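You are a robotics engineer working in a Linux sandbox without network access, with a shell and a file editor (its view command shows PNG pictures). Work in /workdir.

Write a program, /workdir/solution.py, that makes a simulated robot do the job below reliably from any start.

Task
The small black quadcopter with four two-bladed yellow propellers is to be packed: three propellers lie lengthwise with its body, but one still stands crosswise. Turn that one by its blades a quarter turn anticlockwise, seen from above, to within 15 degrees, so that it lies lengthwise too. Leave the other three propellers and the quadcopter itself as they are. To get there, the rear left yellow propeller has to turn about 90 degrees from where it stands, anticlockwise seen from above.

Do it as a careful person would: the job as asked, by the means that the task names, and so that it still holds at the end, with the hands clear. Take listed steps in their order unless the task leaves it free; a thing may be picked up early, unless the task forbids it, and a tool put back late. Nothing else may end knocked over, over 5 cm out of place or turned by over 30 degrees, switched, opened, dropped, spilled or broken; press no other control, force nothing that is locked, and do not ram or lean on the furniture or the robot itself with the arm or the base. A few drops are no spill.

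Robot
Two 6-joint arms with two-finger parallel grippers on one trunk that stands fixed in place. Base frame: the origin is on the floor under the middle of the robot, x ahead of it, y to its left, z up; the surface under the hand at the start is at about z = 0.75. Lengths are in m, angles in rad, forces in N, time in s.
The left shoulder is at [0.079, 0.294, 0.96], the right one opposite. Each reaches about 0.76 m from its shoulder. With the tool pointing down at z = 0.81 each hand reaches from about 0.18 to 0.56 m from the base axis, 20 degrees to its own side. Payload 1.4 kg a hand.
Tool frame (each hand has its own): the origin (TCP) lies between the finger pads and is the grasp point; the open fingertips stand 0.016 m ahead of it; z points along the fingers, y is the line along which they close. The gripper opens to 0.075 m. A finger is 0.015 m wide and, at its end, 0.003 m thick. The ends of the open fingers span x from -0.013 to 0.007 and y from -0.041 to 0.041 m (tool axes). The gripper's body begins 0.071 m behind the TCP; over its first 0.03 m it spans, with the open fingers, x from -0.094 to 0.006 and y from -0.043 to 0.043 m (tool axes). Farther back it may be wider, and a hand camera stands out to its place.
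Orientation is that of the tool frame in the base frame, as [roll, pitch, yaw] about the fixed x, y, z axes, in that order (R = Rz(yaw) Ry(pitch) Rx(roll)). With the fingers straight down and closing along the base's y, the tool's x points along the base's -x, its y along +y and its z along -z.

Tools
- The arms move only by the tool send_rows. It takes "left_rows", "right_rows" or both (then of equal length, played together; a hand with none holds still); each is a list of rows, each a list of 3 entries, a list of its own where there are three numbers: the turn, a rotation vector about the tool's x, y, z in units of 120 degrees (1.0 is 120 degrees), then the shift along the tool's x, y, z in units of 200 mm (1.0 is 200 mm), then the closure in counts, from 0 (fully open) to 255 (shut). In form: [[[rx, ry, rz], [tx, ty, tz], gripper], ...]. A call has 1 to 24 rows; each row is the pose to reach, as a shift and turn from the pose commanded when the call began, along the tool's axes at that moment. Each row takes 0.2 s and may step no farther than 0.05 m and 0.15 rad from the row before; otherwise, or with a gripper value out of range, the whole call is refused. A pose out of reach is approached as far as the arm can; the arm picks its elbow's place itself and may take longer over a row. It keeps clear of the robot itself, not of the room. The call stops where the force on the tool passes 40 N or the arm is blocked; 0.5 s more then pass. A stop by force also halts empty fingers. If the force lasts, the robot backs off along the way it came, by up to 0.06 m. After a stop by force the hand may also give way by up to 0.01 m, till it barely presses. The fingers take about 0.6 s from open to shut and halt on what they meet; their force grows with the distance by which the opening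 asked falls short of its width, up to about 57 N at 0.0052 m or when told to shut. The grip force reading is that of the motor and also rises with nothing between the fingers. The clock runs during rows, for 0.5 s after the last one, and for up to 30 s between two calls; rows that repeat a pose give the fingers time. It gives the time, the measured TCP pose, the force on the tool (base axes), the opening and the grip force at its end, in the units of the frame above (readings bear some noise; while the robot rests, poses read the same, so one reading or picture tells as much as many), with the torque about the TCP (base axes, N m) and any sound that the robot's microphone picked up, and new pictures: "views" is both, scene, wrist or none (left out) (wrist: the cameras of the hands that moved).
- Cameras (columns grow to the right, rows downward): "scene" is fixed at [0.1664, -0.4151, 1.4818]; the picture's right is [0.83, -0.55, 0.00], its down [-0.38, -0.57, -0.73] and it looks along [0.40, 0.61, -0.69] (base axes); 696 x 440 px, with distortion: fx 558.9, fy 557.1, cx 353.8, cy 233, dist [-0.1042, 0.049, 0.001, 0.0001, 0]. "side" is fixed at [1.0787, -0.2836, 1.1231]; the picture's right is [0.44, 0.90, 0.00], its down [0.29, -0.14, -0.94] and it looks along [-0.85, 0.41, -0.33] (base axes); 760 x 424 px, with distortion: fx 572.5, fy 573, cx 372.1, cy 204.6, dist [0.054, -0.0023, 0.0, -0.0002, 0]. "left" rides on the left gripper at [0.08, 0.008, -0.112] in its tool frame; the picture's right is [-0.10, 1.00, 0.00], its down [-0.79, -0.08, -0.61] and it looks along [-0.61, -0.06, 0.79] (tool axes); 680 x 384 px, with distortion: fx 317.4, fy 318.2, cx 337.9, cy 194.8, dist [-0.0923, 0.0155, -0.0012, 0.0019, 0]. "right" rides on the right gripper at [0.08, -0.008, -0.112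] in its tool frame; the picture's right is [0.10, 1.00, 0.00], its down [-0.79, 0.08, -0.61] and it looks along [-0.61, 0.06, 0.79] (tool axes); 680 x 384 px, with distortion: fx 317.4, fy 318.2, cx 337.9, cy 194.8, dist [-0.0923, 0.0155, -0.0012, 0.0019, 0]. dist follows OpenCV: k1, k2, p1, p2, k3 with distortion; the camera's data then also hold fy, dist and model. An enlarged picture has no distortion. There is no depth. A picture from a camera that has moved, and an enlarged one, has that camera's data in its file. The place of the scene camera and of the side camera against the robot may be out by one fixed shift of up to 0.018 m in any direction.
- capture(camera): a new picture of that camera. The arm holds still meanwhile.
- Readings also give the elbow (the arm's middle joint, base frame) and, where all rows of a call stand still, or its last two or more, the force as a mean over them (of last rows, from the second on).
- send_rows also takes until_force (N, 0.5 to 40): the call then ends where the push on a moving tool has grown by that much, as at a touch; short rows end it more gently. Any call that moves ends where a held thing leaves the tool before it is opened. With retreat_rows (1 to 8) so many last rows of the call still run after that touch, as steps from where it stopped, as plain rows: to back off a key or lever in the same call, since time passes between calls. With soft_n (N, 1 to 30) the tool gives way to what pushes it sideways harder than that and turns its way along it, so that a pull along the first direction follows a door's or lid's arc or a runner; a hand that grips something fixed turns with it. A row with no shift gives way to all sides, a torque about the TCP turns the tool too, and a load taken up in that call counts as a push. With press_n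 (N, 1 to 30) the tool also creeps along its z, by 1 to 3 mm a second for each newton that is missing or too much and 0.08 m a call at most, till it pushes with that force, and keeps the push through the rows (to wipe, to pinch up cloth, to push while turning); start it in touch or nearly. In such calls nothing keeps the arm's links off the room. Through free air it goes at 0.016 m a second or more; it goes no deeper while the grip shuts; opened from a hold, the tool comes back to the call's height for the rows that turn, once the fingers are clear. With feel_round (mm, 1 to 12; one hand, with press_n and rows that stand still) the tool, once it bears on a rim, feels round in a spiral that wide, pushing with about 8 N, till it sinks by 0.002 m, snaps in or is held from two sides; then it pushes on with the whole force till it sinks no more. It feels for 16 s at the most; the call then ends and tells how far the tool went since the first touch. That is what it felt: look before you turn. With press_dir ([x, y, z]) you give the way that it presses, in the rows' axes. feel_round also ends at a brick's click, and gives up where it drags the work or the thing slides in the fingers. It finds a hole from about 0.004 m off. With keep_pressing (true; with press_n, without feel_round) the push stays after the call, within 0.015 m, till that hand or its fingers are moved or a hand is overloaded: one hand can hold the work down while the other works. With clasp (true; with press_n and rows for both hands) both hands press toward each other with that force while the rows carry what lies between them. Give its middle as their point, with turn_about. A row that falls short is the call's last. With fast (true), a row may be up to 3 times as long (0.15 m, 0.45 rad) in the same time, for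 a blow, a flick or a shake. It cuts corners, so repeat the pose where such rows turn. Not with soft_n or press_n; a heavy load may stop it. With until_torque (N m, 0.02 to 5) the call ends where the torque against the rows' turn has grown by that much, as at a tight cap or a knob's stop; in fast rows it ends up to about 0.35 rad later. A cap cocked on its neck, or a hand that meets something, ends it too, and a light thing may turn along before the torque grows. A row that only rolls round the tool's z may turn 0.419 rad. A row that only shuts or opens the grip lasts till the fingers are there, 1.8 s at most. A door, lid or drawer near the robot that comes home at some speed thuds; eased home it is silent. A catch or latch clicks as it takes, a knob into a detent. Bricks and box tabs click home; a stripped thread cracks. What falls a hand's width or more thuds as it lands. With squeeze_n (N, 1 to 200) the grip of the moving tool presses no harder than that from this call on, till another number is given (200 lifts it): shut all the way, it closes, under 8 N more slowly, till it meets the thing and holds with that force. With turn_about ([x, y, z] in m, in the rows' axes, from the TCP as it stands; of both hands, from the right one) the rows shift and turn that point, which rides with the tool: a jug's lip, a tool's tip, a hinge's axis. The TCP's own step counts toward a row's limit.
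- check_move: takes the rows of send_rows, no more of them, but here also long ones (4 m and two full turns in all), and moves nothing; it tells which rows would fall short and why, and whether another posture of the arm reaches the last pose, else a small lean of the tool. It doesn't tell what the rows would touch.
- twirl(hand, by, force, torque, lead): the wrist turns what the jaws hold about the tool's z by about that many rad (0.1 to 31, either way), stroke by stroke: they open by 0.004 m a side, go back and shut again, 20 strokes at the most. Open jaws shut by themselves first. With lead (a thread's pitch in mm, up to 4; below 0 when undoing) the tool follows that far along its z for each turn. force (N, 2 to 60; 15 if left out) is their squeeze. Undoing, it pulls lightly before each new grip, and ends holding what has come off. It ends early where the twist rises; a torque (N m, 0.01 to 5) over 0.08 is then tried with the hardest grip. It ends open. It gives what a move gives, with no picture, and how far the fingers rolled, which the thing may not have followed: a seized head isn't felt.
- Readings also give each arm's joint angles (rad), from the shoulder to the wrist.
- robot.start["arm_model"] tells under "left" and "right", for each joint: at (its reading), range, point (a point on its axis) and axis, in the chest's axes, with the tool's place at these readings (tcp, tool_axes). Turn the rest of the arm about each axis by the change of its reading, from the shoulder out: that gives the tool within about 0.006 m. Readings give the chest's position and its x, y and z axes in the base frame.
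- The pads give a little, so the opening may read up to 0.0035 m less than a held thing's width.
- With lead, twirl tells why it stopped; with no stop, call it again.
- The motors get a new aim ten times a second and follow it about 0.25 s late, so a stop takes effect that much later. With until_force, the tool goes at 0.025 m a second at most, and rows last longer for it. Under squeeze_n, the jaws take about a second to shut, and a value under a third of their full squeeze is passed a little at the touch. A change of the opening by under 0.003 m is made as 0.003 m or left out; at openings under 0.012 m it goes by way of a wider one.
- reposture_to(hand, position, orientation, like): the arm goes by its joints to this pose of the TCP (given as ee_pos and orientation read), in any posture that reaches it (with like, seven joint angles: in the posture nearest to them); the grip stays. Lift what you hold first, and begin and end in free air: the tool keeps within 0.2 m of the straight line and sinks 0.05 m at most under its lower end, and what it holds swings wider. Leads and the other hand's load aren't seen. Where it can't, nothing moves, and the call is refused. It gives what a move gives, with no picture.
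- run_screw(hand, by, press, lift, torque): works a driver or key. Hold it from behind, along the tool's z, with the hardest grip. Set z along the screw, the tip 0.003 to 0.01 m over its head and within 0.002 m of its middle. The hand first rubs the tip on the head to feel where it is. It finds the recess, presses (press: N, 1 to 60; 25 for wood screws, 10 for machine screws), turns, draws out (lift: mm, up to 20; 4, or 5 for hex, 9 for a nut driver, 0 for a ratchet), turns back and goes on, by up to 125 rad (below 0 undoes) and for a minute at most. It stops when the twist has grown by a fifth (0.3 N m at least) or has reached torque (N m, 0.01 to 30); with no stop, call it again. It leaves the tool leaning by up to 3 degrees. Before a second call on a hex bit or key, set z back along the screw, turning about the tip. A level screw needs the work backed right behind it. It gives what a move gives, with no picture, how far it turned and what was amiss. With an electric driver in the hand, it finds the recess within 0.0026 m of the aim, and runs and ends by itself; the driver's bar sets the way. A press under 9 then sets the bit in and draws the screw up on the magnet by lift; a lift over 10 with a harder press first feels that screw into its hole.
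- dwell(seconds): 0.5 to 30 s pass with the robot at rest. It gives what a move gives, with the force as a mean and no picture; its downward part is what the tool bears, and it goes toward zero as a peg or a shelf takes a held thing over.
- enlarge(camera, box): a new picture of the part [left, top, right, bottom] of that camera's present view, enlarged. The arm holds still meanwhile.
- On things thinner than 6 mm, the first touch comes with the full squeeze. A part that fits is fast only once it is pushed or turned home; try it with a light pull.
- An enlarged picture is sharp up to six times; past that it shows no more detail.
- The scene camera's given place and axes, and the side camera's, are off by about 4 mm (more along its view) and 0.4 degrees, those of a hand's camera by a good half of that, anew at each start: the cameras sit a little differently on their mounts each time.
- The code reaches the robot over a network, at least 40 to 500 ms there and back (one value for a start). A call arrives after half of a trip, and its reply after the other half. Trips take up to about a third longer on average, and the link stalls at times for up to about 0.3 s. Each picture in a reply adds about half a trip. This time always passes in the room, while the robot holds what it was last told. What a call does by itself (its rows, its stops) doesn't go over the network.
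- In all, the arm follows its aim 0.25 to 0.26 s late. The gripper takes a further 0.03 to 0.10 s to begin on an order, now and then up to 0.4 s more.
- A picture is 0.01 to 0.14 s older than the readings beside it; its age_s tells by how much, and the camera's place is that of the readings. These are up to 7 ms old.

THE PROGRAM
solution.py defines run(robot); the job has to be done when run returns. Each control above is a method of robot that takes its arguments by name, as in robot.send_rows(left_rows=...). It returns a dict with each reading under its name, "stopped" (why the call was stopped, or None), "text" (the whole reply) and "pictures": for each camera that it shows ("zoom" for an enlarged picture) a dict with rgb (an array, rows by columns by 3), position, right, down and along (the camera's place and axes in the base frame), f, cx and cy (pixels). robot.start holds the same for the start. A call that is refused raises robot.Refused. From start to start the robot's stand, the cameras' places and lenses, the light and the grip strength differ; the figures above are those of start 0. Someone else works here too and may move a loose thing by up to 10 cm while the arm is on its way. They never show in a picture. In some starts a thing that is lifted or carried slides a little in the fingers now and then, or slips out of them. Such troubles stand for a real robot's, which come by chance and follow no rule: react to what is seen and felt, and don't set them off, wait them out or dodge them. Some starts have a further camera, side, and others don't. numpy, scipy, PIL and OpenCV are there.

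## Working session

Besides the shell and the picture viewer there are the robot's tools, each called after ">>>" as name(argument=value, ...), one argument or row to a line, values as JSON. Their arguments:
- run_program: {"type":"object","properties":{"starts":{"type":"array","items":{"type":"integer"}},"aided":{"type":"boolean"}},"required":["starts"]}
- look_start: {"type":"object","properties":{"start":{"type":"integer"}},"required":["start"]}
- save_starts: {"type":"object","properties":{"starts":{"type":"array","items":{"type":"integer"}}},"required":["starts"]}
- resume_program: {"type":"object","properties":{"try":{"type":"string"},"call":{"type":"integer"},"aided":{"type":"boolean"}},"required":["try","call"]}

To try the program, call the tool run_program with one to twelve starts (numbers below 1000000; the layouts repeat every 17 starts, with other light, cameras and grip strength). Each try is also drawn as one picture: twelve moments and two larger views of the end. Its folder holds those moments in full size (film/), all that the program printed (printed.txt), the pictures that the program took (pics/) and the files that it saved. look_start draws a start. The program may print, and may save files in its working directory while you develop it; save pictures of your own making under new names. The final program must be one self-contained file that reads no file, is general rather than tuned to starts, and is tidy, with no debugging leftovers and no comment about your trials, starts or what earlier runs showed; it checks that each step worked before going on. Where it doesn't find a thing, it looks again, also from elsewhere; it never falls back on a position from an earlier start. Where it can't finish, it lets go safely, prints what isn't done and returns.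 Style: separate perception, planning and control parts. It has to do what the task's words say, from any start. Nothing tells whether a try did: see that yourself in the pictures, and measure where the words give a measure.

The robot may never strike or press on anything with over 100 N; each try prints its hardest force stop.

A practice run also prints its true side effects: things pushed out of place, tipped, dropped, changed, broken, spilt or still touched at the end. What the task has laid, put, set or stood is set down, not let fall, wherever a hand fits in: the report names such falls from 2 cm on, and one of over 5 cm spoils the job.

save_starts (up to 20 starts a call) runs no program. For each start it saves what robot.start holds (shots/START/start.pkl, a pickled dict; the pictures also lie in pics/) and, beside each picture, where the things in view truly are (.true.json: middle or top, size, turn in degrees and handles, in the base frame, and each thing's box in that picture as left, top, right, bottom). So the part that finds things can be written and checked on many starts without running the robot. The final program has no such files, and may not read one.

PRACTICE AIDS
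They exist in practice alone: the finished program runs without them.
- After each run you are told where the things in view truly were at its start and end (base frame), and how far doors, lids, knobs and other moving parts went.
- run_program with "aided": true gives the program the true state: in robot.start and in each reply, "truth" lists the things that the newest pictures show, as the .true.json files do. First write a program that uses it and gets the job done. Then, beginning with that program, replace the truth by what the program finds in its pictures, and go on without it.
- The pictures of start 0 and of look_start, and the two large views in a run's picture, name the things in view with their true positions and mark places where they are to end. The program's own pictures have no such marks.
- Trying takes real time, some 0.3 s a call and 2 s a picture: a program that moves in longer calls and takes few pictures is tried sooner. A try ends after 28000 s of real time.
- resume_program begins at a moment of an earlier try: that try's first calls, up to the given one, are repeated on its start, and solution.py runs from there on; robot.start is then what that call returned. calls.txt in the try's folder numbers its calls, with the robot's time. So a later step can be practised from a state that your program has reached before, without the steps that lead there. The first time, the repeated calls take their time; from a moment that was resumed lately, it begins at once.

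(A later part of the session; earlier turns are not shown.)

```bash
cd /workdir; cat dev/p2_percep.py dev/p3_search.py
```

```text
# --------------------------------------------------------------------------------- perception

def tool_reading(reply, name):
    return pose(Rotation.from_euler("xyz", reply[name + "_orientation"]).as_matrix(), reply[name + "_ee_pos"])


class Picture:
    """An undistorted picture with maps of how dark and how blade-coloured each pixel is."""

    def __init__(self, shot, tool=None, opening=0.0):
        rgb = shot["rgb"]
        self.focal, self.centre = shot["f"], np.array([shot["cx"], shot["cy"]])
        self.height, self.width = rgb.shape[:2]
        if shot.get("dist") is not None:
            lens, ideal = (np.array([[self.focal, 0, shot["cx"]], [0, fy, shot["cy"]], [0, 0, 1]])
                           for fy in (shot.get("fy", self.focal), self.focal))
            maps = cv2.initUndistortRectifyMap(lens, np.array(shot["dist"], float), None, ideal,
                                               (self.width, self.height), cv2.CV_32FC1)
            rgb = cv2.remap(rgb, *maps, cv2.INTER_LINEAR, borderMode=cv2.BORDER_REPLICATE)
        self.rgb = rgb
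        axes = np.array([shot["right"], shot["down"], shot["along"]]).T
        self.camera = pose(Rotation.from_matrix(axes).as_matrix(), shot["position"])
        colour = cv2.GaussianBlur(rgb.astype(np.float32), (0, 0), 0.7) + 8
        light = (colour[..., 0] + colour[..., 1]) / 2
        self.dark = 1 - light / float(np.percentile(light, 85))
        self.green = 4 * np.log(colour[..., 1] / colour[..., 0])
        self.hidden = np.zeros(rgb.shape[:2], np.uint8)
        if tool is not None:
            for part in hand_parts(opening):
                self.hidden |= self.fill(self.project(apply(inverse(self.camera) @ tool, part)))
            self.hidden = cv2.dilate(self.hidden, np.ones((17, 17), np.uint8))

    def project(self, points):
        """Pixels of points that are given in the camera's frame."""
        return points[..., :2] / np.maximum(points[..., 2:], 0.01) * self.focal + self.centre

    def fill(self, pixels):
        mask = np.zeros((self.height, self.width), np.uint8)
        hull = cv2.convexHull(np.clip(pixels, -4000, 4000).astype(np.float32))
        return cv2.fillConvexPoly(mask, np.round(hull * 16).astype(np.int32), 1, shift=4)

    def lookup(self, layer, pixels):
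        """A layer's values at the pixels, and whether the camera has a free view there."""
        x, y = np.moveaxis(np.round(pixels).astype(int), -1, 0)
        inside = (x >= 3) & (x < self.width - 3) & (y >= 3) & (y < self.height - 3)
        x, y = np.clip(x, 0, self.width - 1), np.clip(y, 0, self.height - 1)
        return layer[y, x], inside & (self.hidden[y, x] == 0)

    def edges(self, layer, pixels, normals, reach):
        """Offsets along the normals to where the layer falls most, and how clear each edge is."""
        steps = np.arange(-reach - 2, reach + 2.1, 0.5)
        grid = (pixels[:, None] + normals[:, None] * steps[None, :, None]).astype(np.float32)
        profile = cv2.remap(layer, grid[..., 0], grid[..., 1], cv2.INTER_LINEAR,
                            borderMode=cv2.BORDER_REPLICATE)
        fall, steps = profile[:, :-4] - profile[:, 4:], steps[2:-2]
        best = np.clip((fall * np.exp(-0.5 * (steps / reach) ** 2)).argmax(1), 1, len(steps) - 2)
        before, peak, after = (fall[np.arange(len(best)), best + k] for k in (-1, 0, 1))
        nudge = 0.5 * (before - after) / np.minimum(before - 2 * peak + after, -1e-6)
        return steps[best] + 0.5 * np.clip(nudge, -1, 1), np.clip((peak - 0.06) / 0.15, 0, 1)

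    def normal_gradient(self, points, normals):
        """How far each pixel moves along its normal when its point moves in the camera's frame."""
        depth = points[:, 2:]
        inward = -(normals * points[:, :2]).sum(1, keepdims=True) / depth
        return np.hstack([normals, inward]) * self.focal / depth


@dataclass
class Sighting:
    """The quadcopter as one picture shows it."""
    place: np.ndarray           # its pose in the base frame, by that camera's reading
    angles: np.ndarray          # of the four propellers
    frame_match: float = 0.0    # share of the black outline in view that lies on an edge
    blade_match: tuple = (0.0,) * 4
    blade_seen: tuple = (0,) * 4     # outline points of each propeller that lie on an edge
    frame_seen: int = 0


def outline(picture, to_camera, angles, spacing=4):
    """Points on the model's outline against the table: 3D points, pixel normals, part numbers."""
    parts = blade_parts(angles) + FRAME
    corners = [picture.project(apply(to_camera, part)) for part in parts]
    cover = np.zeros((picture.height, picture.width), np.int32)
    for number, pixels in enumerate(corners):
        cover[picture.fill(pixels) > 0] |= 1 << number
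    found = []
    for number, (part, pixels) in enumerate(zip(parts, corners)):
        first = cv2.convexHull(pixels.astype(np.float32), returnPoints=False)[:, 0]
        second = np.roll(first, -1)
        side = pixels[second] - pixels[first]
        length = np.linalg.norm(side, axis=1) + 1e-9
        run = np.r_[0, np.cumsum(length)]
        at = np.arange(spacing / 2, min(run[-1], 3000), spacing)
        k = np.searchsorted(run, at) - 1
        share = ((at - run[k]) / length[k])[:, None]
        points = part[first[k]] * (1 - share) + part[second[k]] * share
        normals = side[k, ::-1] * [1, -1] / length[k, None]
        keep = np.ones(len(at), bool)
        for offset in (-2, 2, 4):
            others, free = picture.lookup(cover, pixels[first[k]] + side[k] * share + offset * normals)
            others = others & ~(1 << number)
            if offset < 0 and number >= 8:
                others &= 0xFF
            keep &= free & (others == 0)
        found.append((points[keep], normals[keep], np.full(keep.sum(), number)))
    return [np.concatenate(column) for column in zip(*found)]


def outline_errors(picture, to_camera, angles, reach):
    """The outline with each point's offset to the edge found for it, and that edge's weight."""
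    points, normals, numbers = outline(picture, to_camera, angles)
    pixels = picture.project(apply(to_camera, points))
    offsets, weights = np.zeros((2, len(points)))
    for layer, chosen in ((picture.green, numbers < 8), (picture.dark, numbers >= 8)):
        if chosen.any():
            offsets[chosen], weights[chosen] = picture.edges(layer, pixels[chosen], normals[chosen], reach)
    return points, normals, numbers, offsets, weights


def fit_quadcopter(picture, guess, turn_spread, shift_spread, reaches):
    """Fit pose and propeller angles to the picture's edges, within the spreads of the guess."""
    start = inverse(picture.camera) @ guess.place
    to_camera, angles = start, np.array(guess.angles, float)
    stiffness = np.diag(1 / np.repeat([turn_spread, shift_spread, 10 * DEG], (3, 3, 4)) ** 2)
    for reach in reaches:
        points, normals, numbers, offsets, weights = outline_errors(picture, to_camera, angles, reach)
        gradient = picture.normal_gradient(apply(to_camera, points), normals) @ to_camera[:3, :3]
        spin = [np.cross(points - hub, gradient)[:, 2] * (numbers // 2 == k) for k, hub in enumerate(HUBS)]
        jacobian = np.column_stack([np.cross(points, gradient), gradient, *spin])
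        scale = max(1.0, reach / 3)
        weighted = jacobian.T * weights / (1 + (offsets / scale) ** 2) / (2 * scale) ** 2
        drift = inverse(start) @ to_camera
        strayed = np.r_[turn_vector(drift[:3, :3]), drift[:3, 3], np.zeros(4)]
        step = np.linalg.solve(weighted @ jacobian + stiffness, weighted @ offsets - stiffness @ strayed)
        to_camera = to_camera @ pose(turn(step[:3]), step[3:6])
        angles += step[6:]
    _, _, numbers, offsets, weights = outline_errors(picture, to_camera, angles, 4)
    good = weights * (np.abs(offsets) < 2)
    groups = [numbers // 2 == k for k in range(4)] + [numbers >= 8]
    seen = [int(good[group].sum()) for group in groups]
    match = [count / max(group.sum(), 1) for count, group in zip(seen, groups)]
    return Sighting(picture.camera @ to_camera, angles, match[4], tuple(match[:4]), tuple(seen[:4]), seen[4])


def fit_fingers(picture, tool):
    """The camera's true pose, from where the shut fingers of its tool show in the picture."""
    profile = FINGER_SECTIONS[:3][:, [2, 3, 0]] - [0, SHUT_GIVE, 0]
    corners = np.vstack([profile[::-1] * [1, -1, 1], profile])
    shares = np.linspace(0.1, 0.9, 8)[:, None, None]
    points = (corners[:-1] + shares * np.diff(corners, axis=0)).reshape(-1, 3)
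    points = apply(inverse(picture.camera) @ tool, points)
    sides = np.tile(np.diff(picture.project(apply(inverse(picture.camera) @ tool, corners)), axis=0), (8, 1))
    normals = sides[:, ::-1] * [1, -1] / np.linalg.norm(sides, axis=1, keepdims=True)
    shift, stiffness = np.zeros(3), np.eye(3) / (1.5 * MM) ** 2
    for reach in (12, 8, 5, 3, 3):
        offsets, weights = picture.edges(picture.dark, picture.project(points + shift), normals, reach)
        gradient = picture.normal_gradient(points + shift, normals)
        weighted = gradient.T * weights / (1 + (3 * offsets / reach) ** 2) / 4
        shift += np.linalg.solve(weighted @ gradient + stiffness, weighted @ offsets - stiffness @ shift)
    return picture.camera @ pose(np.eye(3), -shift)


def blade_probes(hub, angle):
    """Points on a propeller's blades, and points on the table beside them."""
    radii = (-42, -32, -21, 21, 32, 42)
    on = MM * np.array([[r, 0, 20] for r in radii])
    beside = MM * np.array([[r, side, 20] for r in radii for side in (-14, 14)])
    return [points @ turn_z(angle).T + hub for points in (on, beside)]


def frame_probes():
    """Points on the black frame, and points on the table round it."""
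    on = [MM * np.array([x, 0, 20]) for x in range(-50, 51, 20)] + [MM * np.array([-93, 1, 50])] * 2
    beside = [MM * np.array([x, y, 10]) for x, y in ((0, 52), (0, -52), (90, 0), (85, 25), (85, -25))]
    for hub in HUBS:
        outward = hub / np.linalg.norm(hub)
        on += [hub * share + [0, 0, 10 * MM] for share in (0.55, 0.75, 1, 1)]
        beside += [hub + turn_z(angle * DEG) @ outward * 26 * MM + [0, 0, 10 * MM]
                   for angle in (-130, -60, 0, 60, 130)]
    return np.array(on), np.array(beside)


def plan_view(picture, kind, xs, ys, z):
    """A map of the level z that is high on narrow "frame" or "blade" coloured things."""
    grid = np.stack(np.broadcast_arrays(xs[:, None], ys, z), -1)
    pixels = picture.project(apply(inverse(picture.camera), grid))
    (dark, free), (green, _) = (picture.lookup(layer, pixels) for layer in (picture.dark, picture.green))
    layer, cells = (dark, 21) if kind == "frame" else (green, 9)
    rise = cv2.morphologyEx(layer, cv2.MORPH_TOPHAT, np.ones((cells, cells), np.uint8))
    level = np.clip((rise - 0.1) / 0.4, 0, 1) * free * (kind == "frame" or dark < 0.5)
    return cv2.GaussianBlur(level, (0, 0), 0.8)


def likely_place(picture, angles, cell=4 * MM, margin=34):
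    """The pose on the table at which the picture looks most like the quadcopter, and its score."""
    xs, ys = np.arange(0.1, 1.1, cell), np.arange(-0.75, 0.75, cell)
    groups = [("frame", 1, frame_probes())]
    groups += [("blade", 0.25, blade_probes(hub, angle)) for hub, angle in zip(HUBS, angles)]
    probes = [(kind, point, sign * share / len(points)) for kind, share, both in groups
              for sign, points in zip((1, -1), both) for point in points]
    points = np.array([point for _, point, _ in probes])
    rows, columns = len(xs) - 2 * margin, len(ys) - 2 * margin
    best, best_yaw, best_z = np.zeros((3, rows, columns), np.float32)
    for z in TABLE_Z + np.array([-0.03, 0, 0.03]):
        maps = {(kind, height): plan_view(picture, kind, xs, ys, z + height)
                for kind, height in {(kind, point[2]) for kind, point, _ in probes}}
        for yaw in np.arange(0, 360, 5) * DEG:
            score = np.zeros((rows, columns), np.float32)
            cells = margin + np.round(points @ turn_z(yaw).T / cell).astype(int)
            for (kind, point, weight), (i, j, _) in zip(probes, cells):
                score = cv2.scaleAdd(maps[kind, point[2]][i:i + rows, j:j + columns], weight, score)
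            better = score > best
            best[better], best_yaw[better], best_z[better] = score[better], yaw, z
    i, j = np.unravel_index(best.argmax(), best.shape)
    return pose(turn_z(best_yaw[i, j]), [xs[i + margin], ys[j + margin], best_z[i, j]]), best[i, j]


def search(pictures, angles):
    """A rough sighting from whichever picture shows the quadcopter best, or None."""
    place, score = max((likely_place(picture, angles) for picture in pictures), key=lambda hit: hit[1])
    return Sighting(place, np.array(angles)) if score > 0.8 else None


def measure(picture, guess, turn_spread, shift_spread):
    """Refine a sighting in a close picture; None unless it shows the rear left propeller clearly."""
    rough = fit_quadcopter(picture, guess, turn_spread, shift_spread, (24, 20, 16, 12, 9))
    for surprise in sorted(range(-75, 91, 15), key=abs):
        guess = Sighting(rough.place, rough.angles + surprise * DEG * (np.arange(4) == REAR_LEFT))
        sighting = fit_quadcopter(picture, guess, turn_spread, shift_spread, (12, 9, 6, 4, 3, 3))
        clear = sighting.blade_seen[REAR_LEFT] >= 12 and sighting.blade_match[REAR_LEFT] > 0.65
        if clear and sighting.frame_match > 0.2:
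            return sighting
    return None
```

```bash
cd /workdir; cat dev/p4_plan.py
```

```text
# ----------------------------------------------------------------------------------- planning

PUSHED_SPOT = MM * np.array([32, -5.5, 19.5])   # on the blade's edge, from the foot of its motor
HOVER = 50 * MM             # a lift at which the hand is clear of the quadcopter
UP = np.array([0.0, 0.0, 1.0])
SHOULDER, ELBOW = 1, 2      # joint numbers; with its elbow stretched the arm is unsteady


class Hand:
    """One arm's kinematics, and the bulk and field of view of its shut hand."""

    def __init__(self, start, name):
        model = start["arm_model"][name]
        chest = pose(np.array(start["chest axes"]).T, start["chest position"])
        self.name = name
        self.used = np.linalg.norm(model["axis"], axis=1) > 0.5
        self.home, self.limits, points, axes = (np.array(model[key])[self.used]
                                                for key in ("at", "range", "point", "axis"))
        self.points = apply(chest, points)
        self.axes = axes @ chest[:3, :3].T / np.linalg.norm(axes, axis=1, keepdims=True)
        self.tool = chest @ pose(Rotation.from_matrix(np.transpose(model["tool_axes"])).as_matrix(),
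                                 model["tcp"])
        self.skew = np.eye(3)       # turns the tool's axes as read into its true ones
        x, y, _ = self.tool[:3, 3] - self.points[0]
        self.rest = self.home.copy()
        self.rest[0] -= np.arctan2(y, x) * self.axes[0, 2]
        self.view = Picture(start["pictures"][name], tool_reading(start, name))
        self.camera = inverse(tool_reading(start, name)) @ self.view.camera
        lens = self.camera[:3, 3]
        wrist = rod([-0.044, 0, -0.08], [-0.044, 0, -0.2], 0.032, 8)
        housing = rod(lens, lens - 0.025 * self.camera[:3, 2], 0.022, 8)
        stalk = rod(lens - [0, 0, 0.013], [-0.02, 0, lens[2] - 0.013], 0.005, 4)
        self.bulk = cloud(hand_parts(0.0) + [wrist, housing, stalk], 7 * MM)

    def as_read(self, tool):
        return pose(self.skew.T @ tool[:3, :3], tool[:3, 3])

    def forward(self, joints):
        """The tool's pose as read, and the Jacobian, at these joint angles."""
        link, axes, points = np.eye(4), [], []
        for axis, point, change in zip(self.axes, self.points, joints - self.home):
            axes.append(link[:3, :3] @ axis)
            points.append(apply(link, point))
            link = link @ turn_about(point, axis * change)
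        tool = link @ self.tool
        return tool, np.hstack([np.cross(axes, tool[:3, 3] - points), axes]).T

    def solve(self, target, seed, bend):
        """Joint angles for a pose as read, with the elbow bent by `bend` at least, or None."""
        low, high = (self.limits + [0.03, -0.03]).T
        low[ELBOW] = bend
        joints = seed
        for _ in range(20):
            tool, jacobian = self.forward(joints)
            error = np.r_[target[:3, 3] - tool[:3, 3], turn_vector(target[:3, :3] @ tool[:3, :3].T)]
            if np.linalg.norm(error) < 5e-5:
                return joints
            step = np.linalg.solve(jacobian.T @ jacobian + 1e-6 * np.eye(6), jacobian.T @ error)
            joints = np.clip(joints + step / max(1, 2 * np.abs(step).max()), low, high)
        return None

    def reaches(self, tool, bend):
        """Whether the elbow stays that bent at the pose, both truly and as read."""
        return all(self.solve(target, self.home, bend) is not None for target in (tool, self.as_read(tool)))

    def attitude(self, spot, swing, tilt, roll):
        """Fingers leaning outward by tilt, swung from the arm's line to the spot, and rolled."""
        x, y, _ = spot - self.points[0]
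        return turn_z(np.arctan2(y, x) + swing) @ turn([0, np.pi - tilt, 0]) @ turn_z(roll)


class Sweep:
    """How the shut fingers take a blade round: one of their edges keeps to one spot on it."""

    def __init__(self, hand, rotation, half, landing, sighting, goal):
        self.hand, self.rotation = hand, rotation
        self.half = half                    # 0 or pi: which of the two blades is pushed
        self.height, self.gap = landing     # of the fingertips over the table, and behind the blade
        angle = sighting.angles[REAR_LEFT]
        self.sense = np.sign(goal - angle)  # 1 for anticlockwise
        tips, roots = FINGER_EDGES @ rotation.T
        self.level = (rotation @ FINGERTIP)[2] - self.height + PUSHED_SPOT[2]
        shares = np.maximum((self.level - tips[:, 2:]) / (roots - tips)[:, 2:], 0)
        self.section = tips + shares * (roots - tips)       # the fingers' edges at the blade's height
        self.toucher = self.section[np.argmax(self.section @ self.spot(sighting.place, (angle + goal) / 2)[2])]
        ahead = self.spot(sighting.place, angle)[2]
        self.slope = min(np.arctan2((roots - tips)[:, 2], (roots - tips) @ ahead))

    def spot(self, place, angle):
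        """The pushed spot with the blade at this angle, the way along the blade and the way ahead."""
        blade = place @ pose(turn_z(angle + self.half), HUBS[REAR_LEFT])
        return apply(blade, PUSHED_SPOT * [1, self.sense, 1]), blade[:3, 0], self.sense * blade[:3, 1]

    def tool(self, place, angle, gap=0.0, lift=0.0):
        """The tool's pose with the fingers `gap` behind a blade at this angle."""
        spot, _, ahead = self.spot(place, angle)
        gap += ((self.section - self.toucher) @ ahead).max()
        return pose(self.rotation, spot - [*self.toucher[:2], self.level] - gap * ahead + lift * UP)

    def miss(self, place, angle, tool):
        """How far the tool is from touching that spot: along the blade, ahead and upward."""
        _, along, ahead = self.spot(place, angle)
        return np.array([along, ahead, UP]) @ (self.tool(place, angle) - tool)[:3, 3]

    def stroke(self, place, angle, tool, by):
        """The pose after going on with the blade by that angle, eased toward the spot on the way."""
        spot, along, _ = self.spot(place, angle)
        outward, _, upward = np.clip(self.miss(place, angle, tool), -2 * MM, [2 * MM, 0, 6 * MM])
        travel = self.spot(place, angle + self.sense * by)[0] - spot
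        return pose(self.rotation, tool[:3, 3] + travel + outward * along + upward * UP)


class Obstacles:
    """Distances to all of the quadcopter but the blades that are to be turned."""
    CORNER, CELL, SHAPE = np.array([-0.2, -0.2, 0.0]), 2.5 * MM, (160, 160, 40)

    def __init__(self, sighting):
        blades = [part for k, part in enumerate(blade_parts(sighting.angles)) if k // 2 != REAR_LEFT]
        caps = [rod(hub + 17 * MM * UP, hub + 25 * MM * UP, 7 * MM, 8) for hub in HUBS]
        empty = np.ones(self.SHAPE, bool)
        empty[self.cells(cloud(FRAME + blades + caps, self.CELL))] = False
        self.distances = distance_transform_edt(empty) * self.CELL
        self.inward = inverse(sighting.place)

    def cells(self, points):
        cells = np.round((points - self.CORNER) / self.CELL).astype(int)
        return tuple(np.moveaxis(np.clip(cells, 0, np.subtract(self.SHAPE, 1)), -1, 0))

    def room(self, hand, tool):
        """The hand's clearance from the quadcopter, or that of its body from the table if less."""
        bulk = apply(self.inward @ tool, hand.bulk)
        return min(self.distances[self.cells(bulk)].min(), bulk[hand.bulk[:, 2] < -0.03, 2].min() - 8 * MM)

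    def view(self, hand, tool, points):
        """The share of these points on the quadcopter that the camera sees, and how steeply."""
        camera = self.inward @ tool @ hand.camera
        _, free = hand.view.lookup(hand.view.hidden, hand.view.project(apply(inverse(camera), points)))
        rays = (camera[:3, 3] - points) / np.linalg.norm(camera[:3, 3] - points, axis=1, keepdims=True)
        passed = points + rays * np.arange(20, 110, 3)[:, None, None] * MM
        blocked = ((self.distances[self.cells(passed)] == 0) & (passed[..., 2] > 28 * MM)).any(0)
        return (free & ~blocked).mean(), rays[:, 2].mean()


def plan_sweep(hands, sighting, goal, bend, landing):
    """The reachable sweep with the most room, the best view and the steepest fingers, or None."""
    place, angles = sighting.place, np.linspace(sighting.angles[REAR_LEFT], goal, 8)
    obstacles, hub = Obstacles(sighting), apply(place, HUBS[REAR_LEFT])
    watched = [blade_probes(HUBS[REAR_LEFT], angle)[0] for angle in angles]
    options = []
    for hand, half, swing, tilt, roll in product(hands, (0, np.pi), (0, -15, 12, 24, -35, 40), range(20, 63, 2),
                                                 (-104, -97, -90, -80, -70, 70, 80, 90, 97, 104)):
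        sweep = Sweep(hand, hand.attitude(hub, swing * DEG, tilt * DEG, roll * DEG), half, landing,
                      sighting, goal)
        tools = [sweep.tool(place, angles[0], sweep.gap)] + [sweep.tool(place, angle) for angle in angles[1:]]
        if all(obstacles.room(hand, tool) > 6 * MM for tool in tools):
            room = min(obstacles.room(hand, tool) for tool in tools)
            shares, steepness = np.transpose([obstacles.view(hand, *pair) for pair in zip(tools, watched)])
            merit = (min(room / (12 * MM), 1) + (shares.mean() + shares[-1] + steepness.min()) / 2
                     + min(sweep.slope, 50 * DEG) - abs(swing) / 200)
            if shares.min() > 0.15 and steepness.min() > 0.4:
                options.append((merit, sweep, tools))
    for _, sweep, tools in sorted(options, key=lambda option: -option[0]):
        raised = [shifted(tool, HOVER * UP) for tool in (tools[0], tools[-1])]
        if all(sweep.hand.reaches(tool, bend) for tool in tools + raised):
            return sweep
    return None


def plan_look(hand, sighting, like, distance):
    """A tool pose, turned much like `like`, from which the camera sees most of the quadcopter."""
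    middle = sighting.place[:3, 3]
    if like is None:
        side = np.cross(middle - hand.points[0], sighting.place[:3, :3] @ HUBS[REAR_LEFT])[2]
        like = hand.attitude(middle, 0, 45 * DEG, -np.copysign(90 * DEG, side))
    obstacles, blades = Obstacles(sighting), np.vstack(blade_parts(sighting.angles))
    surroundings = rod(HUBS[REAR_LEFT] + 18 * MM * UP, HUBS[REAR_LEFT] + 24 * MM * UP, 55 * MM)
    options = []
    for tilt, roll, right, down, scale in product(range(0, 71, 10), (-90, -45, 0, 45, 90),
                                                  np.arange(-0.6, 0.61, 0.15), (-0.35, -0.25, -0.15),
                                                  (1, 1.15, 1.3)):
        rotation = hand.attitude(middle, 0, tilt * DEG, roll * DEG)
        ray = np.array([right, down, 1]) / np.linalg.norm([right, down, 1])
        tool = pose(rotation, middle - rotation @ apply(hand.camera, ray * distance * scale))
        if apply(tool, hand.bulk)[:, 2].min() > TABLE_Z + 0.11:
            share, steepness = obstacles.view(hand, tool, surroundings)
            merit = obstacles.view(hand, tool, blades)[0] + share + 2 * steepness
            options.append((merit - 0.15 * angle_between(rotation, like) - 0.2 * scale, tool))
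    for _, tool in sorted(options, key=lambda option: -option[0]):
        if hand.reaches(tool, 1.0):
            return tool
    raise Trouble("the hand cannot bring its camera to the quadcopter")
```

```bash
cd /workdir; cat dev/p5_control.py dev/p9_debug.py; cat /tmp/t.py /tmp/t9.py
```

```text
# ------------------------------------------------------------------------------------ control

class Arm:
    """Moves one arm with its fingers shut, and makes up for the friction of its joints."""
    SLACK = 1e-3 * np.array([4, 14, 8, 6, 5, 6])    # how far a moving joint trails its aim
    SHUT = 255

    def __init__(self, robot, name):
        self.robot, self.name, self.hand = robot, name, Hand(robot.start, name)
        self.read(robot.start)
        self.start_afresh()

    @property
    def tool(self):
        return pose(self.hand.skew @ self.reading[:3, :3], self.reading[:3, 3])

    def read(self, reply):
        self.reading = tool_reading(reply, self.name)
        joints = np.array(reply[self.name + "_joint angles"])[self.hand.used]
        refined = self.hand.solve(self.reading, joints, 0.0)
        self.joints = joints if refined is None else refined

    def start_afresh(self):
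        """Take the present pose for the commanded one, as the robot does after a stop."""
        self.aim, self.offset = self.joints, np.zeros(3)

    def level(self, sighting):
        """Correct the tool's lean from a sighting, for the quadcopter stands level on the table."""
        correction = turn_about(self.tool[:3, 3], np.cross(sighting.place[:3, 2], [0, 0, 1]))
        self.hand.skew = correction[:3, :3] @ self.hand.skew
        sighting.place = correction @ sighting.place

    def move(self, *tools, pace=25 * MM):
        """Go through the tool poses, `pace` a row, and learn how far off the tool comes to rest."""
        postures = [self.joints]
        for tool in tools:
            postures.append(self.hand.solve(shifted(self.hand.as_read(tool), self.offset), postures[-1], 0.42))
            if postures[-1] is None:
                raise Trouble("a pose is out of the arm's reach")
        self.follow(postures[1:], pace)
        self.offset = np.clip(self.offset + 0.4 * (tools[-1] - self.tool)[:3, 3], -3 * MM, 3 * MM)

    def follow(self, postures, pace):
        """Go through the postures, aiming each joint that moves beyond its goal by its slack."""
        aims, joints, play = [self.aim], self.joints, self.aim - self.joints
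        for posture in postures:
            way = posture - joints
            play = np.where(np.abs(way) > 2e-3, np.sign(way) * self.SLACK, play - way)
            for aim in (joints + play, posture + play):
                poses = [self.hand.forward(between)[0] for between in np.linspace(aims[-1], aim, 11)]
                steps = [inverse(a) @ b for a, b in zip(poses, poses[1:])]
                rows = 10 * max(max(np.linalg.norm(step[:3, 3]) / pace,
                                    np.linalg.norm(turn_vector(step[:3, :3])) / 0.09) for step in steps)
                aims += list(np.linspace(aims[-1], aim, 2 + int(rows))[1:])
            joints = posture
        aims = aims[1:] + aims[-1:] * 2
        for k in range(0, len(aims), 24):
            self.send(aims[k:k + 24])

    def send(self, aims):
        steps = [inverse(self.hand.forward(self.aim)[0]) @ self.hand.forward(aim)[0] for aim in aims]
        rows = [[(turn_vector(step[:3, :3]) / (120 * DEG)).tolist(), (step[:3, 3] / 0.2).tolist(), self.SHUT]
                for step in steps]
        reply = self.robot.send_rows(**{self.name + "_rows": rows}, views="none")
        self.read(reply)
        self.aim = aims[-1]
        if reply["stopped"]:
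            self.start_afresh()
            raise Trouble(f"the {self.name} arm was stopped: {reply['stopped']}")

    def look(self):
        reply = self.robot.capture(camera=self.name)
        picture = Picture(reply["pictures"][self.name], self.reading)
        picture.camera = self.tool @ inverse(self.reading) @ fit_fingers(picture, self.reading)
        return picture

    def rise(self):
        """Lift the hand clear of the quadcopter from the shoulder, which works in any posture."""
        gap = TABLE_Z + 0.11 - self.tool[2, 3]
        if gap > 0:
            posture = self.joints.copy()
            posture[SHOULDER] += gap / self.hand.forward(posture)[1][2, SHOULDER]
            self.follow([posture], 10 * MM)

    def park(self):
        """Wait high up in front of the own shoulder, out of the other arm's way."""
        if np.abs(self.joints - self.hand.rest).max() > 0.1:
            self.rise()
            self.follow([self.hand.rest], 25 * MM)


# ------------------------------------------------------------------------------------ the job

STROKE = 20 * DEG
LANDINGS = [(bend, MM * np.array(landing)) for bend, landing in (   # less and less in need of reach
    (0.7, (14.5, 9)), (0.65, (16, 6)), (0.6, (17.5, 3)), (0.52, (19, 0)))]
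CLOSE_ENOUGH = 7 * DEG


class Job:
    def __init__(self, robot):
        self.robot = robot
        self.arms = {name: Arm(robot, name) for name in ("left", "right")}
        self.arm = self.arms["left"]
        self.sighting = None

    def take(self, name):
        """Work on with this arm, the other being out of the way."""
        for arm in self.arms.values():
            if arm.name != name:
                arm.park()
        self.arm = self.arms[name]

    def take_nearer(self, spot):
        self.take(min(self.arms, key=lambda name: np.linalg.norm(self.arms[name].hand.points[1] - spot)))

    def survey(self, angles):
        """Look for the quadcopter anew: with the fixed cameras, then from above the table."""
        for x, y in ((0.6, 0.05), (0.6, -0.2), (0.55, 0.3), (0.4, 0.05), (0.45, -0.4)):
            guess = Sighting(pose(np.eye(3), [x, y, TABLE_Z]), angles)
            self.take_nearer(guess.place[:3, 3])
            self.arm.move(plan_look(self.arm.hand, guess, None, 0.36))
            pictures = [Picture(self.robot.capture(camera=name)["pictures"][name])
                        for name in self.robot.start["pictures"] if name not in self.arms]
            found = search(pictures + [self.arm.look()], angles)
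            if found:
                return found
        raise Trouble("the quadcopter is nowhere to be seen")

    def find(self):
        """Find the quadcopter roughly and take the arm that suits its place."""
        angles = np.array([90, 0, 0, 0]) * DEG
        start = self.robot.start
        pictures = [Picture(shot, tool_reading(start, name), start[name + "_opening"])
                    if name in self.arms else Picture(shot) for name, shot in start["pictures"].items()]
        self.sighting = search(pictures, angles) or self.survey(angles)
        sweep = plan_sweep([arm.hand for arm in self.arms.values()], self.sighting, np.pi, 0.3, LANDINGS[0][1])
        if sweep:
            self.take(sweep.hand.name)
        else:
            self.take_nearer(self.sighting.place[:3, 3])

    def inspect(self, like):
        """Measure the whole quadcopter from above, with the hand turned much like `like`."""
        for distance in (0.22, 0.22, 0.26, 0.2, 0.3):
            self.arm.move(plan_look(self.arm.hand, self.sighting, like, distance))
            picture = self.arm.look()
            rough = search([picture], self.sighting.angles)
            fine = rough and measure(picture, rough, 4 * DEG, 20 * MM)
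            self.sighting = fine or rough or self.survey(self.sighting.angles)
            if fine and sum(seen >= 12 for seen in fine.blade_seen) >= 3:
                self.arm.level(fine)
                return
        raise Trouble("the quadcopter could not be measured")

    def choose_sweep(self, goal):
        for bend, landing in LANDINGS:
            sweep = plan_sweep([self.arm.hand], self.sighting, goal, bend, landing)
            if sweep:
                return sweep
        raise Trouble("the fingers cannot get behind the blade")

    def step(self, tool, pace, spreads=(0.4 * DEG, 3 * MM), turning=0.0):
        """Move the hand near the propeller and see where both have got to."""
        self.arm.move(tool, pace=pace)
        guess = Sighting(self.sighting.place, self.sighting.angles + turning * (np.arange(4) == REAR_LEFT))
        sighting = measure(self.arm.look(), guess, *spreads)
        if sighting is None:
            raise Trouble("the propeller is not where it was expected")
        self.sighting = sighting
        return sighting.place, sighting.angles[REAR_LEFT]

    def push(self, goal):
        """Come down behind the blade, push it round stroke by stroke, and back off."""
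        sweep = self.sweep = self.choose_sweep(goal)
        place, angle = self.sighting.place, self.sighting.angles[REAR_LEFT]
        place, angle = self.step(sweep.tool(place, angle, sweep.gap, HOVER), 15 * MM, (0.7 * DEG, 6 * MM))
        for lift, pace in ((25, 8), (10, 5), (0, 4)):
            place, angle = self.step(sweep.tool(place, angle, sweep.gap, lift * MM), pace * MM)
        for _ in range(12):
            by = min(sweep.sense * (goal - angle), STROKE)
            if by < 3 * DEG:
                break
            if sweep.miss(place, angle, self.arm.tool)[1] < -10 * MM:
                raise Trouble("the blade does not follow the fingers")
            place, angle = self.step(sweep.stroke(place, angle, self.arm.tool, by), 3 * MM,
                                     turning=0.7 * sweep.sense * by)
        behind = shifted(self.arm.tool, 3 * MM * UP - 8 * MM * sweep.spot(place, angle)[2])
        self.arm.move(*(pose(sweep.rotation, behind[:3, 3] + lift * UP) for lift in (0, HOVER)), pace=5 * MM)

    def work(self):
        self.find()
        self.inspect(None)
        first = self.sighting.angles.copy()
        quarter = first[REAR_LEFT] + 90 * DEG
        goal = quarter - wrap(quarter, np.pi) / 2
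        for _ in range(3):
            try:
                self.push(goal)
            except Trouble as trouble:
                print("Starting over:", trouble)
                self.arm.rise()
            self.inspect(self.arm.tool[:3, :3])
            if abs(self.sighting.angles[REAR_LEFT] - goal) < CLOSE_ENOUGH:
                return self.sighting.angles - first
        raise Trouble("the propeller did not come to lie lengthwise")


def run(robot):
    job = Job(robot)
    try:
        turned = job.work()
        print(f"Done: the rear left propeller has turned by {turned[REAR_LEFT] / DEG:.0f} degrees.")
    except (Trouble, robot.Refused) as trouble:
        print("The rear left propeller is not known to lie lengthwise:", trouble)
    try:
        job.arm.park()
    except (Trouble, robot.Refused) as trouble:
        print("The hand could not be parked:", trouble)


import pickle
np.set_printoptions(precision=1,suppress=True,linewidth=200)
LOG=[]
_measure=measure
def measure(picture,guess,*a):
    g=Sighting(guess.place.copy(),guess.angles.copy()); s=_measure(picture,guess,*a)
    LOG.append(dict(rgb=picture.rgb,camera=picture.camera,f=picture.focal,c=picture.centre,hidden=np.packbits(picture.hidden),guess=(g.place,g.angles),args=a,fit=None if s is None else dict(s.__dict__,angles=s.angles.copy())))
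    if s is None: P('M none'); return s
    d=inverse(g.place)@s.place
    P('M hub',(apply(s.place,HUBS[0])*1000).round(),'d',(apply(d,HUBS[0])-HUBS[0])*1000,'rot',turn_vector(s.place[:3,:3]@turn_z(np.pi/4))/DEG,'ang',(s.angles/DEG).round(),'fm %.2f/%d bm %.2f/%d'%(s.frame_match,s.frame_seen,s.blade_match[0],s.blade_seen[0]))
    return s
DBG=open('debug.txt','w')
def P(*a): print(*a,file=DBG,flush=True)
_step=Job.step
def step(self,*a,**k):
    r=_step(self,*a,**k); LOG[-1]['tool']=self.arm.tool
    P('  S ang %.1f miss(out,ahead,up)'%(r[1]/DEG),self.sweep.miss(*r,self.arm.tool)*1000)
    return r
Job.step=step
_move=Arm.move
CALLS=[]
def move(self,*tools,**k):
    p0=self.joints; _move(self,*tools,**k)
    P('    A err',(self.tool-tools[-1])[:3,3]*1000,'off',self.offset*1000,'dq',((self.joints-p0)*1000).round(),'lag',((self.aim-self.joints)*1000).round(),'q4 %.2f'%self.joints[2],'F',self.F)
Arm.move=move
_read=Arm.read
def read(self,reply):
    _read(self,reply); self.F=np.array(reply[self.name+'_wrist_force']).round()
    CALLS.append(dict(name=self.name,reading=self.reading,joints=self.joints,F=self.F,t=reply['time_s']))
Arm.read=read
_level=Arm.level
def level(self,s):
    _level(self,s); P('  skew',turn_vector(self.hand.skew)/DEG,'hub',(apply(s.place,HUBS[0])*1000).round())
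Arm.level=level
_ps=plan_sweep
def plan_sweep(*a,**k):
    sw=_ps(*a,**k)
    if sw is None: P('PLAN none',a[3:4]); return sw
    R=sw.rotation; z=R[:,2]; tilt=np.arccos(-z[2]); hd=np.arctan2(z[1],z[0]); roll=turn_vector((turn_z(hd)@turn([0,np.pi-tilt,0])).T@R)[2]
    P('PLAN',sw.hand.name,np.degrees([hd,tilt,roll,sw.half]),sw.sense,a[3],a[4]*1000,'slope %.0f'%(sw.slope/DEG)); return sw
_run=run
def run(robot):
    try: _run(robot)
    finally: pickle.dump(LOG,open('log.pkl','wb')); pickle.dump(CALLS,open('calls.pkl','wb'))
exec(open('/workdir/dev/dbg.py').read())
m=load('p0_head.py','p1_hand.py','p2_percep.py','p3_search.py','p4_plan.py')
st=pickle.load(open('shots/0/start.pkl','rb')); H=[m.Hand(st,h) for h in('left','right')]
def desc(h,R):
    z=R[:,2]; tilt=np.arccos(-z[2]); hd=np.arctan2(z[1],z[0]); R0=m.turn_z(hd)@m.turn([0,np.pi-tilt,0]); roll=m.turn_vector(R0.T@R)[2]; return 'hd %.0f tilt %.0f roll %.0f'%tuple(np.degrees([hd,tilt,roll]))
cases=(('nom',[0,0,0],[0,0,0]),('6',[-4.4,0,0],[14,-5,-12]),('B+',[-2,-6,0],[18,-7,-10]))
def show(tag,D,a,b,bend,land):
      s=m.Sighting(D,np.radians([a,0,0,0]))
      t=time.time(); sw=m.plan_sweep(H[:1],s,np.radians(b),bend,np.array(land)/1000); t1=time.time()
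      if sw is None: print(tag,a,b,land,'NONE'); return
      O=m.Obstacles(s); A=np.radians(np.linspace(a,b,5)); T=[sw.tool(D,b,g) for b,g in zip(A,[sw.gap,0,0,0,0])]
      print(tag,a,b,land,desc(sw.hand,sw.rotation),'half %.0f slope %.0f'%(sw.half,np.degrees(sw.slope)),'room %.0f'%(1000*min(O.room(sw.hand,t) for t in T)),'sees',[int(6*O.view(sw.hand,t,m.blade_probes(m.HUBS[0],x)[0])[0]+.5) for t,x in zip(T,A)],'%.1f s'%(t1-t)); return 1
if __name__=='__main__':
 for lay,xy,cs in (('far',(.6788,-.0405),cases),('mid',(.6435,-.076),cases[:2]),('near',(.6078,-.0405),cases[:1])):
  for nm,rot,off in cs:
    H[0].skew=m.turn(np.radians(rot)); D=m.pose(m.turn_z(-np.pi/4),np.array([*xy,.75])+np.array(off)/1000); tag=lay+' '+nm
    show(tag,D,93,181,.7,(13,9))
    for bend,land in ((.7,(14.5,9)),(.65,(16,6)),(.6,(17.5,3)),(.52,(19,0))):
        if show(tag,D,93,137,bend,land): break
    show(tag,D,137,181,.7,(13,9))
    s=m.Sighting(D,np.radians([93,0,0,0])); L=m.plan_look(H[0],s,None,.22); v=H[0].view; K=m.outline(v,m.inverse(L@H[0].camera)@D,s.angles)[2]
    print('    look',desc(H[0],L[:3,:3]),'cam in drone',m.apply(m.inverse(D)@L,H[0].camera[:3,3])*1000,np.bincount(np.minimum(K//2,4)))
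__name__='x'
exec(open('/tmp/t.py').read())
for nm,rot,off in cases:
    H[0].skew=m.turn(np.radians(rot)); D=m.pose(m.turn_z(-np.pi/4),np.array([.6788,-.0405,.75])+np.array(off)/1000); tag='far '+nm
    for b in (111,118,125): show(tag,D,93,b,.7,(15,6))
    for bend,land in ((.7,(14.5,9)),(.65,(16,6)),(.6,(17.5,3)),(.52,(19,0))):
        if show(tag,D,113,150,bend,land): break
H[0].skew=np.eye(3); D=m.pose(m.turn_z(-np.pi/4),[.6788,-.0405,.75]); s=m.Sighting(D,np.radians([93,0,0,0])); O=m.Obstacles(s); h=H[0]
for half,sw,ti,ro in ((0,12,52,-90),(0,12,54,-90),(np.pi,0,36,-90),(np.pi,-15,40,-104),(np.pi,12,36,-104)):
    S=m.Sweep(h,h.attitude(m.apply(D,m.HUBS[0]),*np.radians([sw,ti,ro])),half,(.0145,.009),s,np.radians(137 if half==0 else 115)); A=np.radians(np.linspace(93,137 if half==0 else 115,5)); T=[S.tool(D,b,g) for b,g in zip(A,[S.gap,0,0,0,0])]
    print(half,sw,ti,ro,np.array([O.room(h,t)*1000 for t in T]),np.array([O.view(h,t,m.blade_probes(m.HUBS[0],x)[0]) for t,x in zip(T,A)]).T.round(2).tolist(),h.solve(T[0],h.home,0.3)[2],h.solve(m.shifted(T[0],[0,0,.05]),h.home,0.3)[2])
```

```bash
cd /workdir; cat dev/dbg.py dev/sum.py dev/show.py; ls runs runs/010_start0 runs/010_start0/film; python /tmp/t.py
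```

```text
import pickle,sys,glob,json,time
sys.path.insert(0,'/workdir/dev')
from mont import mont
def load(*names):
    g={'__name__':'m'}
    import types; m=types.ModuleType('m'); sys.modules['m']=m
    exec(compile(''.join(open('/workdir/dev/'+n).read() for n in names),'m','exec'),m.__dict__); return m
import numpy as np,cv2
np.set_printoptions(precision=1,suppress=True,linewidth=190)
def overlay(m,pic,s,txt=''):
    im=pic.rgb[:,:,::-1].copy()
    cs,_=cv2.findContours(pic.hidden,cv2.RETR_EXTERNAL,cv2.CHAIN_APPROX_NONE); cv2.drawContours(im,cs,-1,(0,0,255),1)
    if s is not None:
        T=m.inverse(pic.camera)@s.place
        P,N,K=m.outline(pic,T,s.angles)
        for q,k in zip(pic.project(m.apply(T,P)),K): cv2.circle(im,tuple(int(v) for v in np.round(q*16)),14,(255,0,0) if k<8 else (255,255,0),-1,cv2.LINE_AA,4)
    cv2.putText(im,txt,(5,im.shape[0]-10),0,.6,(255,255,255),2); return im
def toolpose(m,r,h): return m.pose(m.Rotation.from_euler('xyz',r[h+'_orientation']).as_matrix(),r[h+'_ee_pos'])
"""one line a step from debug.txt"""
import sys,re
for f in sys.argv[1:]:
    print('==',f); err=hub=''
    for l in open(f+'/debug.txt'):
        l=re.sub(r' +',' ',l.strip())
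        if l.startswith('A err'): err=re.search(r'err \[.*?\]',l).group(0)+' '+re.search(r'q4 \S+',l).group(0)
        elif l.startswith('M hub'): hub=re.search(r'hub \[.*?\]',l).group(0)+' '+re.search(r'rot \[.*?\]',l).group(0)+' '+l[l.index('fm'):]; ang=re.search(r'ang \[.*?\]',l).group(0)
        elif l.startswith('S '): print(' ',l[2:].replace('(out,ahead,up)',''),err,hub)
        elif l.startswith('skew'): print(l,ang,hub[hub.index('rot'):])
        else: print(l)
exec(open('/workdir/dev/dbg.py').read())
m=load('p0_head.py','p1_hand.py','p2_percep.py','p3_search.py')
def logpic(e):
    C=e['camera']; p=m.Picture(dict(rgb=e['rgb'],f=e['f'],cx=e['c'][0],cy=e['c'][1],right=C[:3,0],down=C[:3,1],along=C[:3,2],position=C[:3,3]))
    p.hidden=np.unpackbits(e['hidden'])[:p.hidden.size].reshape(p.hidden.shape); return p
if __name__=='__main__':
    L=pickle.load(open(sys.argv[1]+'/log.pkl','rb')); ims=[]
    for k in ([int(a) for a in sys.argv[2:]] or range(len(L))):
        e=L[k]; s=m.Sighting(**e['fit']) if e['fit'] else m.Sighting(*e['guess'])
        ims.append(overlay(m,logpic(e),s,f"{k} {'' if e['fit'] else 'FAILED'} {np.degrees(s.angles[0]):.0f}"))
    mont(ims,'/tmp/m0.png',3 if len(ims)>4 else 2,600 if len(ims)>4 else 900)
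runs:
002_start0
003_start0
003_start1
003_start12
003_start13
003_start15
003_start2
003_start3
003_start4
003_start6
003_start7
003_start9
004_start0
004_start3
005_start1
006_start1
007_start0
007_start17
007_start20
007_start3
007_start6
007_start9
008_start1
009_start0
009_start2
009_start3
009_start6
010_start0
010_start6

runs/010_start0:
calls.pkl
calls.txt
debug.txt
film
film.png
log.pkl
pics
printed.txt
solution.py

runs/010_start0/film:
00_0s.png
01_12s.png
02_18s.png
03_31s.png
04_38s.png
05_44s.png
06_44s.png
07_49s.png
08_54s.png
09_62s.png
10_68s.png
11_68s.png
far nom 93 181 (13, 9) NONE
far nom 93 137 (14.5, 9) NONE
far nom 93 137 (16, 6) hd -10 tilt 52 roll -80 half 0 slope 29 room 12 sees [3, 3, 1, 1, 1] 4.5 s
far nom 137 181 (13, 9) hd -22 tilt 42 roll -104 half 0 slope 40 room 12 sees [4, 2, 3, 5, 5] 3.3 s
    look hd -29 tilt 50 roll -90 cam in drone [-109.7 -154.4  214.3] [ 16  81  26  33 242]
far 6 93 181 (13, 9) NONE
far 6 93 137 (14.5, 9) NONE
far 6 93 137 (16, 6) NONE
far 6 93 137 (17.5, 3) hd -22 tilt 60 roll -90 half 0 slope 18 room 8 sees [3, 2, 1, 1, 2] 4.5 s
far 6 137 181 (13, 9) hd -10 tilt 46 roll -104 half 0 slope 31 room 13 sees [3, 2, 2, 3, 5] 3.6 s
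    look hd -29 tilt 50 roll -90 cam in drone [-109.2 -154.8  214.3] [ 16  80  26  32 240]
far B+ 93 181 (13, 9) NONE
far B+ 93 137 (14.5, 9) NONE
far B+ 93 137 (16, 6) NONE
far B+ 93 137 (17.5, 3) NONE
far B+ 93 137 (19, 0) NONE
far B+ 137 181 (13, 9) hd -10 tilt 56 roll -97 half 0 slope 23 room 7 sees [3, 1, 2, 2, 3] 4.9 s
    look hd -29 tilt 60 roll -90 cam in drone [-117.  -155.4  209.7] [ 21  70  23  34 263]
mid nom 93 181 (13, 9) hd -14 tilt 46 roll -97 half 0 slope 27 room 11 sees [4, 3, 2, 3, 5] 3.6 s
mid nom 93 137 (14.5, 9) hd -26 tilt 48 roll -90 half 0 slope 29 room 15 sees [4, 2, 2, 2, 3] 3.5 s
mid nom 137 181 (13, 9) hd -26 tilt 36 roll -104 half 0 slope 47 room 13 sees [4, 2, 4, 5, 5] 3.0 s
    look hd -33 tilt 50 roll -90 cam in drone [ -90.1 -138.2  233.6] [ 22  62  33  37 292]
mid 6 93 181 (13, 9) NONE
mid 6 93 137 (14.5, 9) hd -2 tilt 56 roll -80 half 0 slope 26 room 8 sees [3, 1, 2, 1, 1] 4.1 s
mid 6 137 181 (13, 9) hd -26 tilt 42 roll -104 half 0 slope 41 room 12 sees [4, 3, 4, 5, 5] 3.5 s
    look hd -33 tilt 60 roll -90 cam in drone [ -87.4 -156.3  223. ] [ 19  44  54  39 292]
near nom 93 181 (13, 9) hd -25 tilt 34 roll -97 half 0 slope 38 room 13 sees [4, 3, 2, 5, 5] 3.0 s
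near nom 93 137 (14.5, 9) hd -25 tilt 38 roll -70 half 0 slope 43 room 15 sees [4, 1, 2, 4, 5] 2.7 s
near nom 137 181 (13, 9) hd -25 tilt 24 roll -104 half 0 slope 58 room 14 sees [4, 3, 4, 5, 5] 2.3 s
    look hd -32 tilt 50 roll -90 cam in drone [ -46.2 -148.1  240.3] [ 25  43  62  41 314]
```

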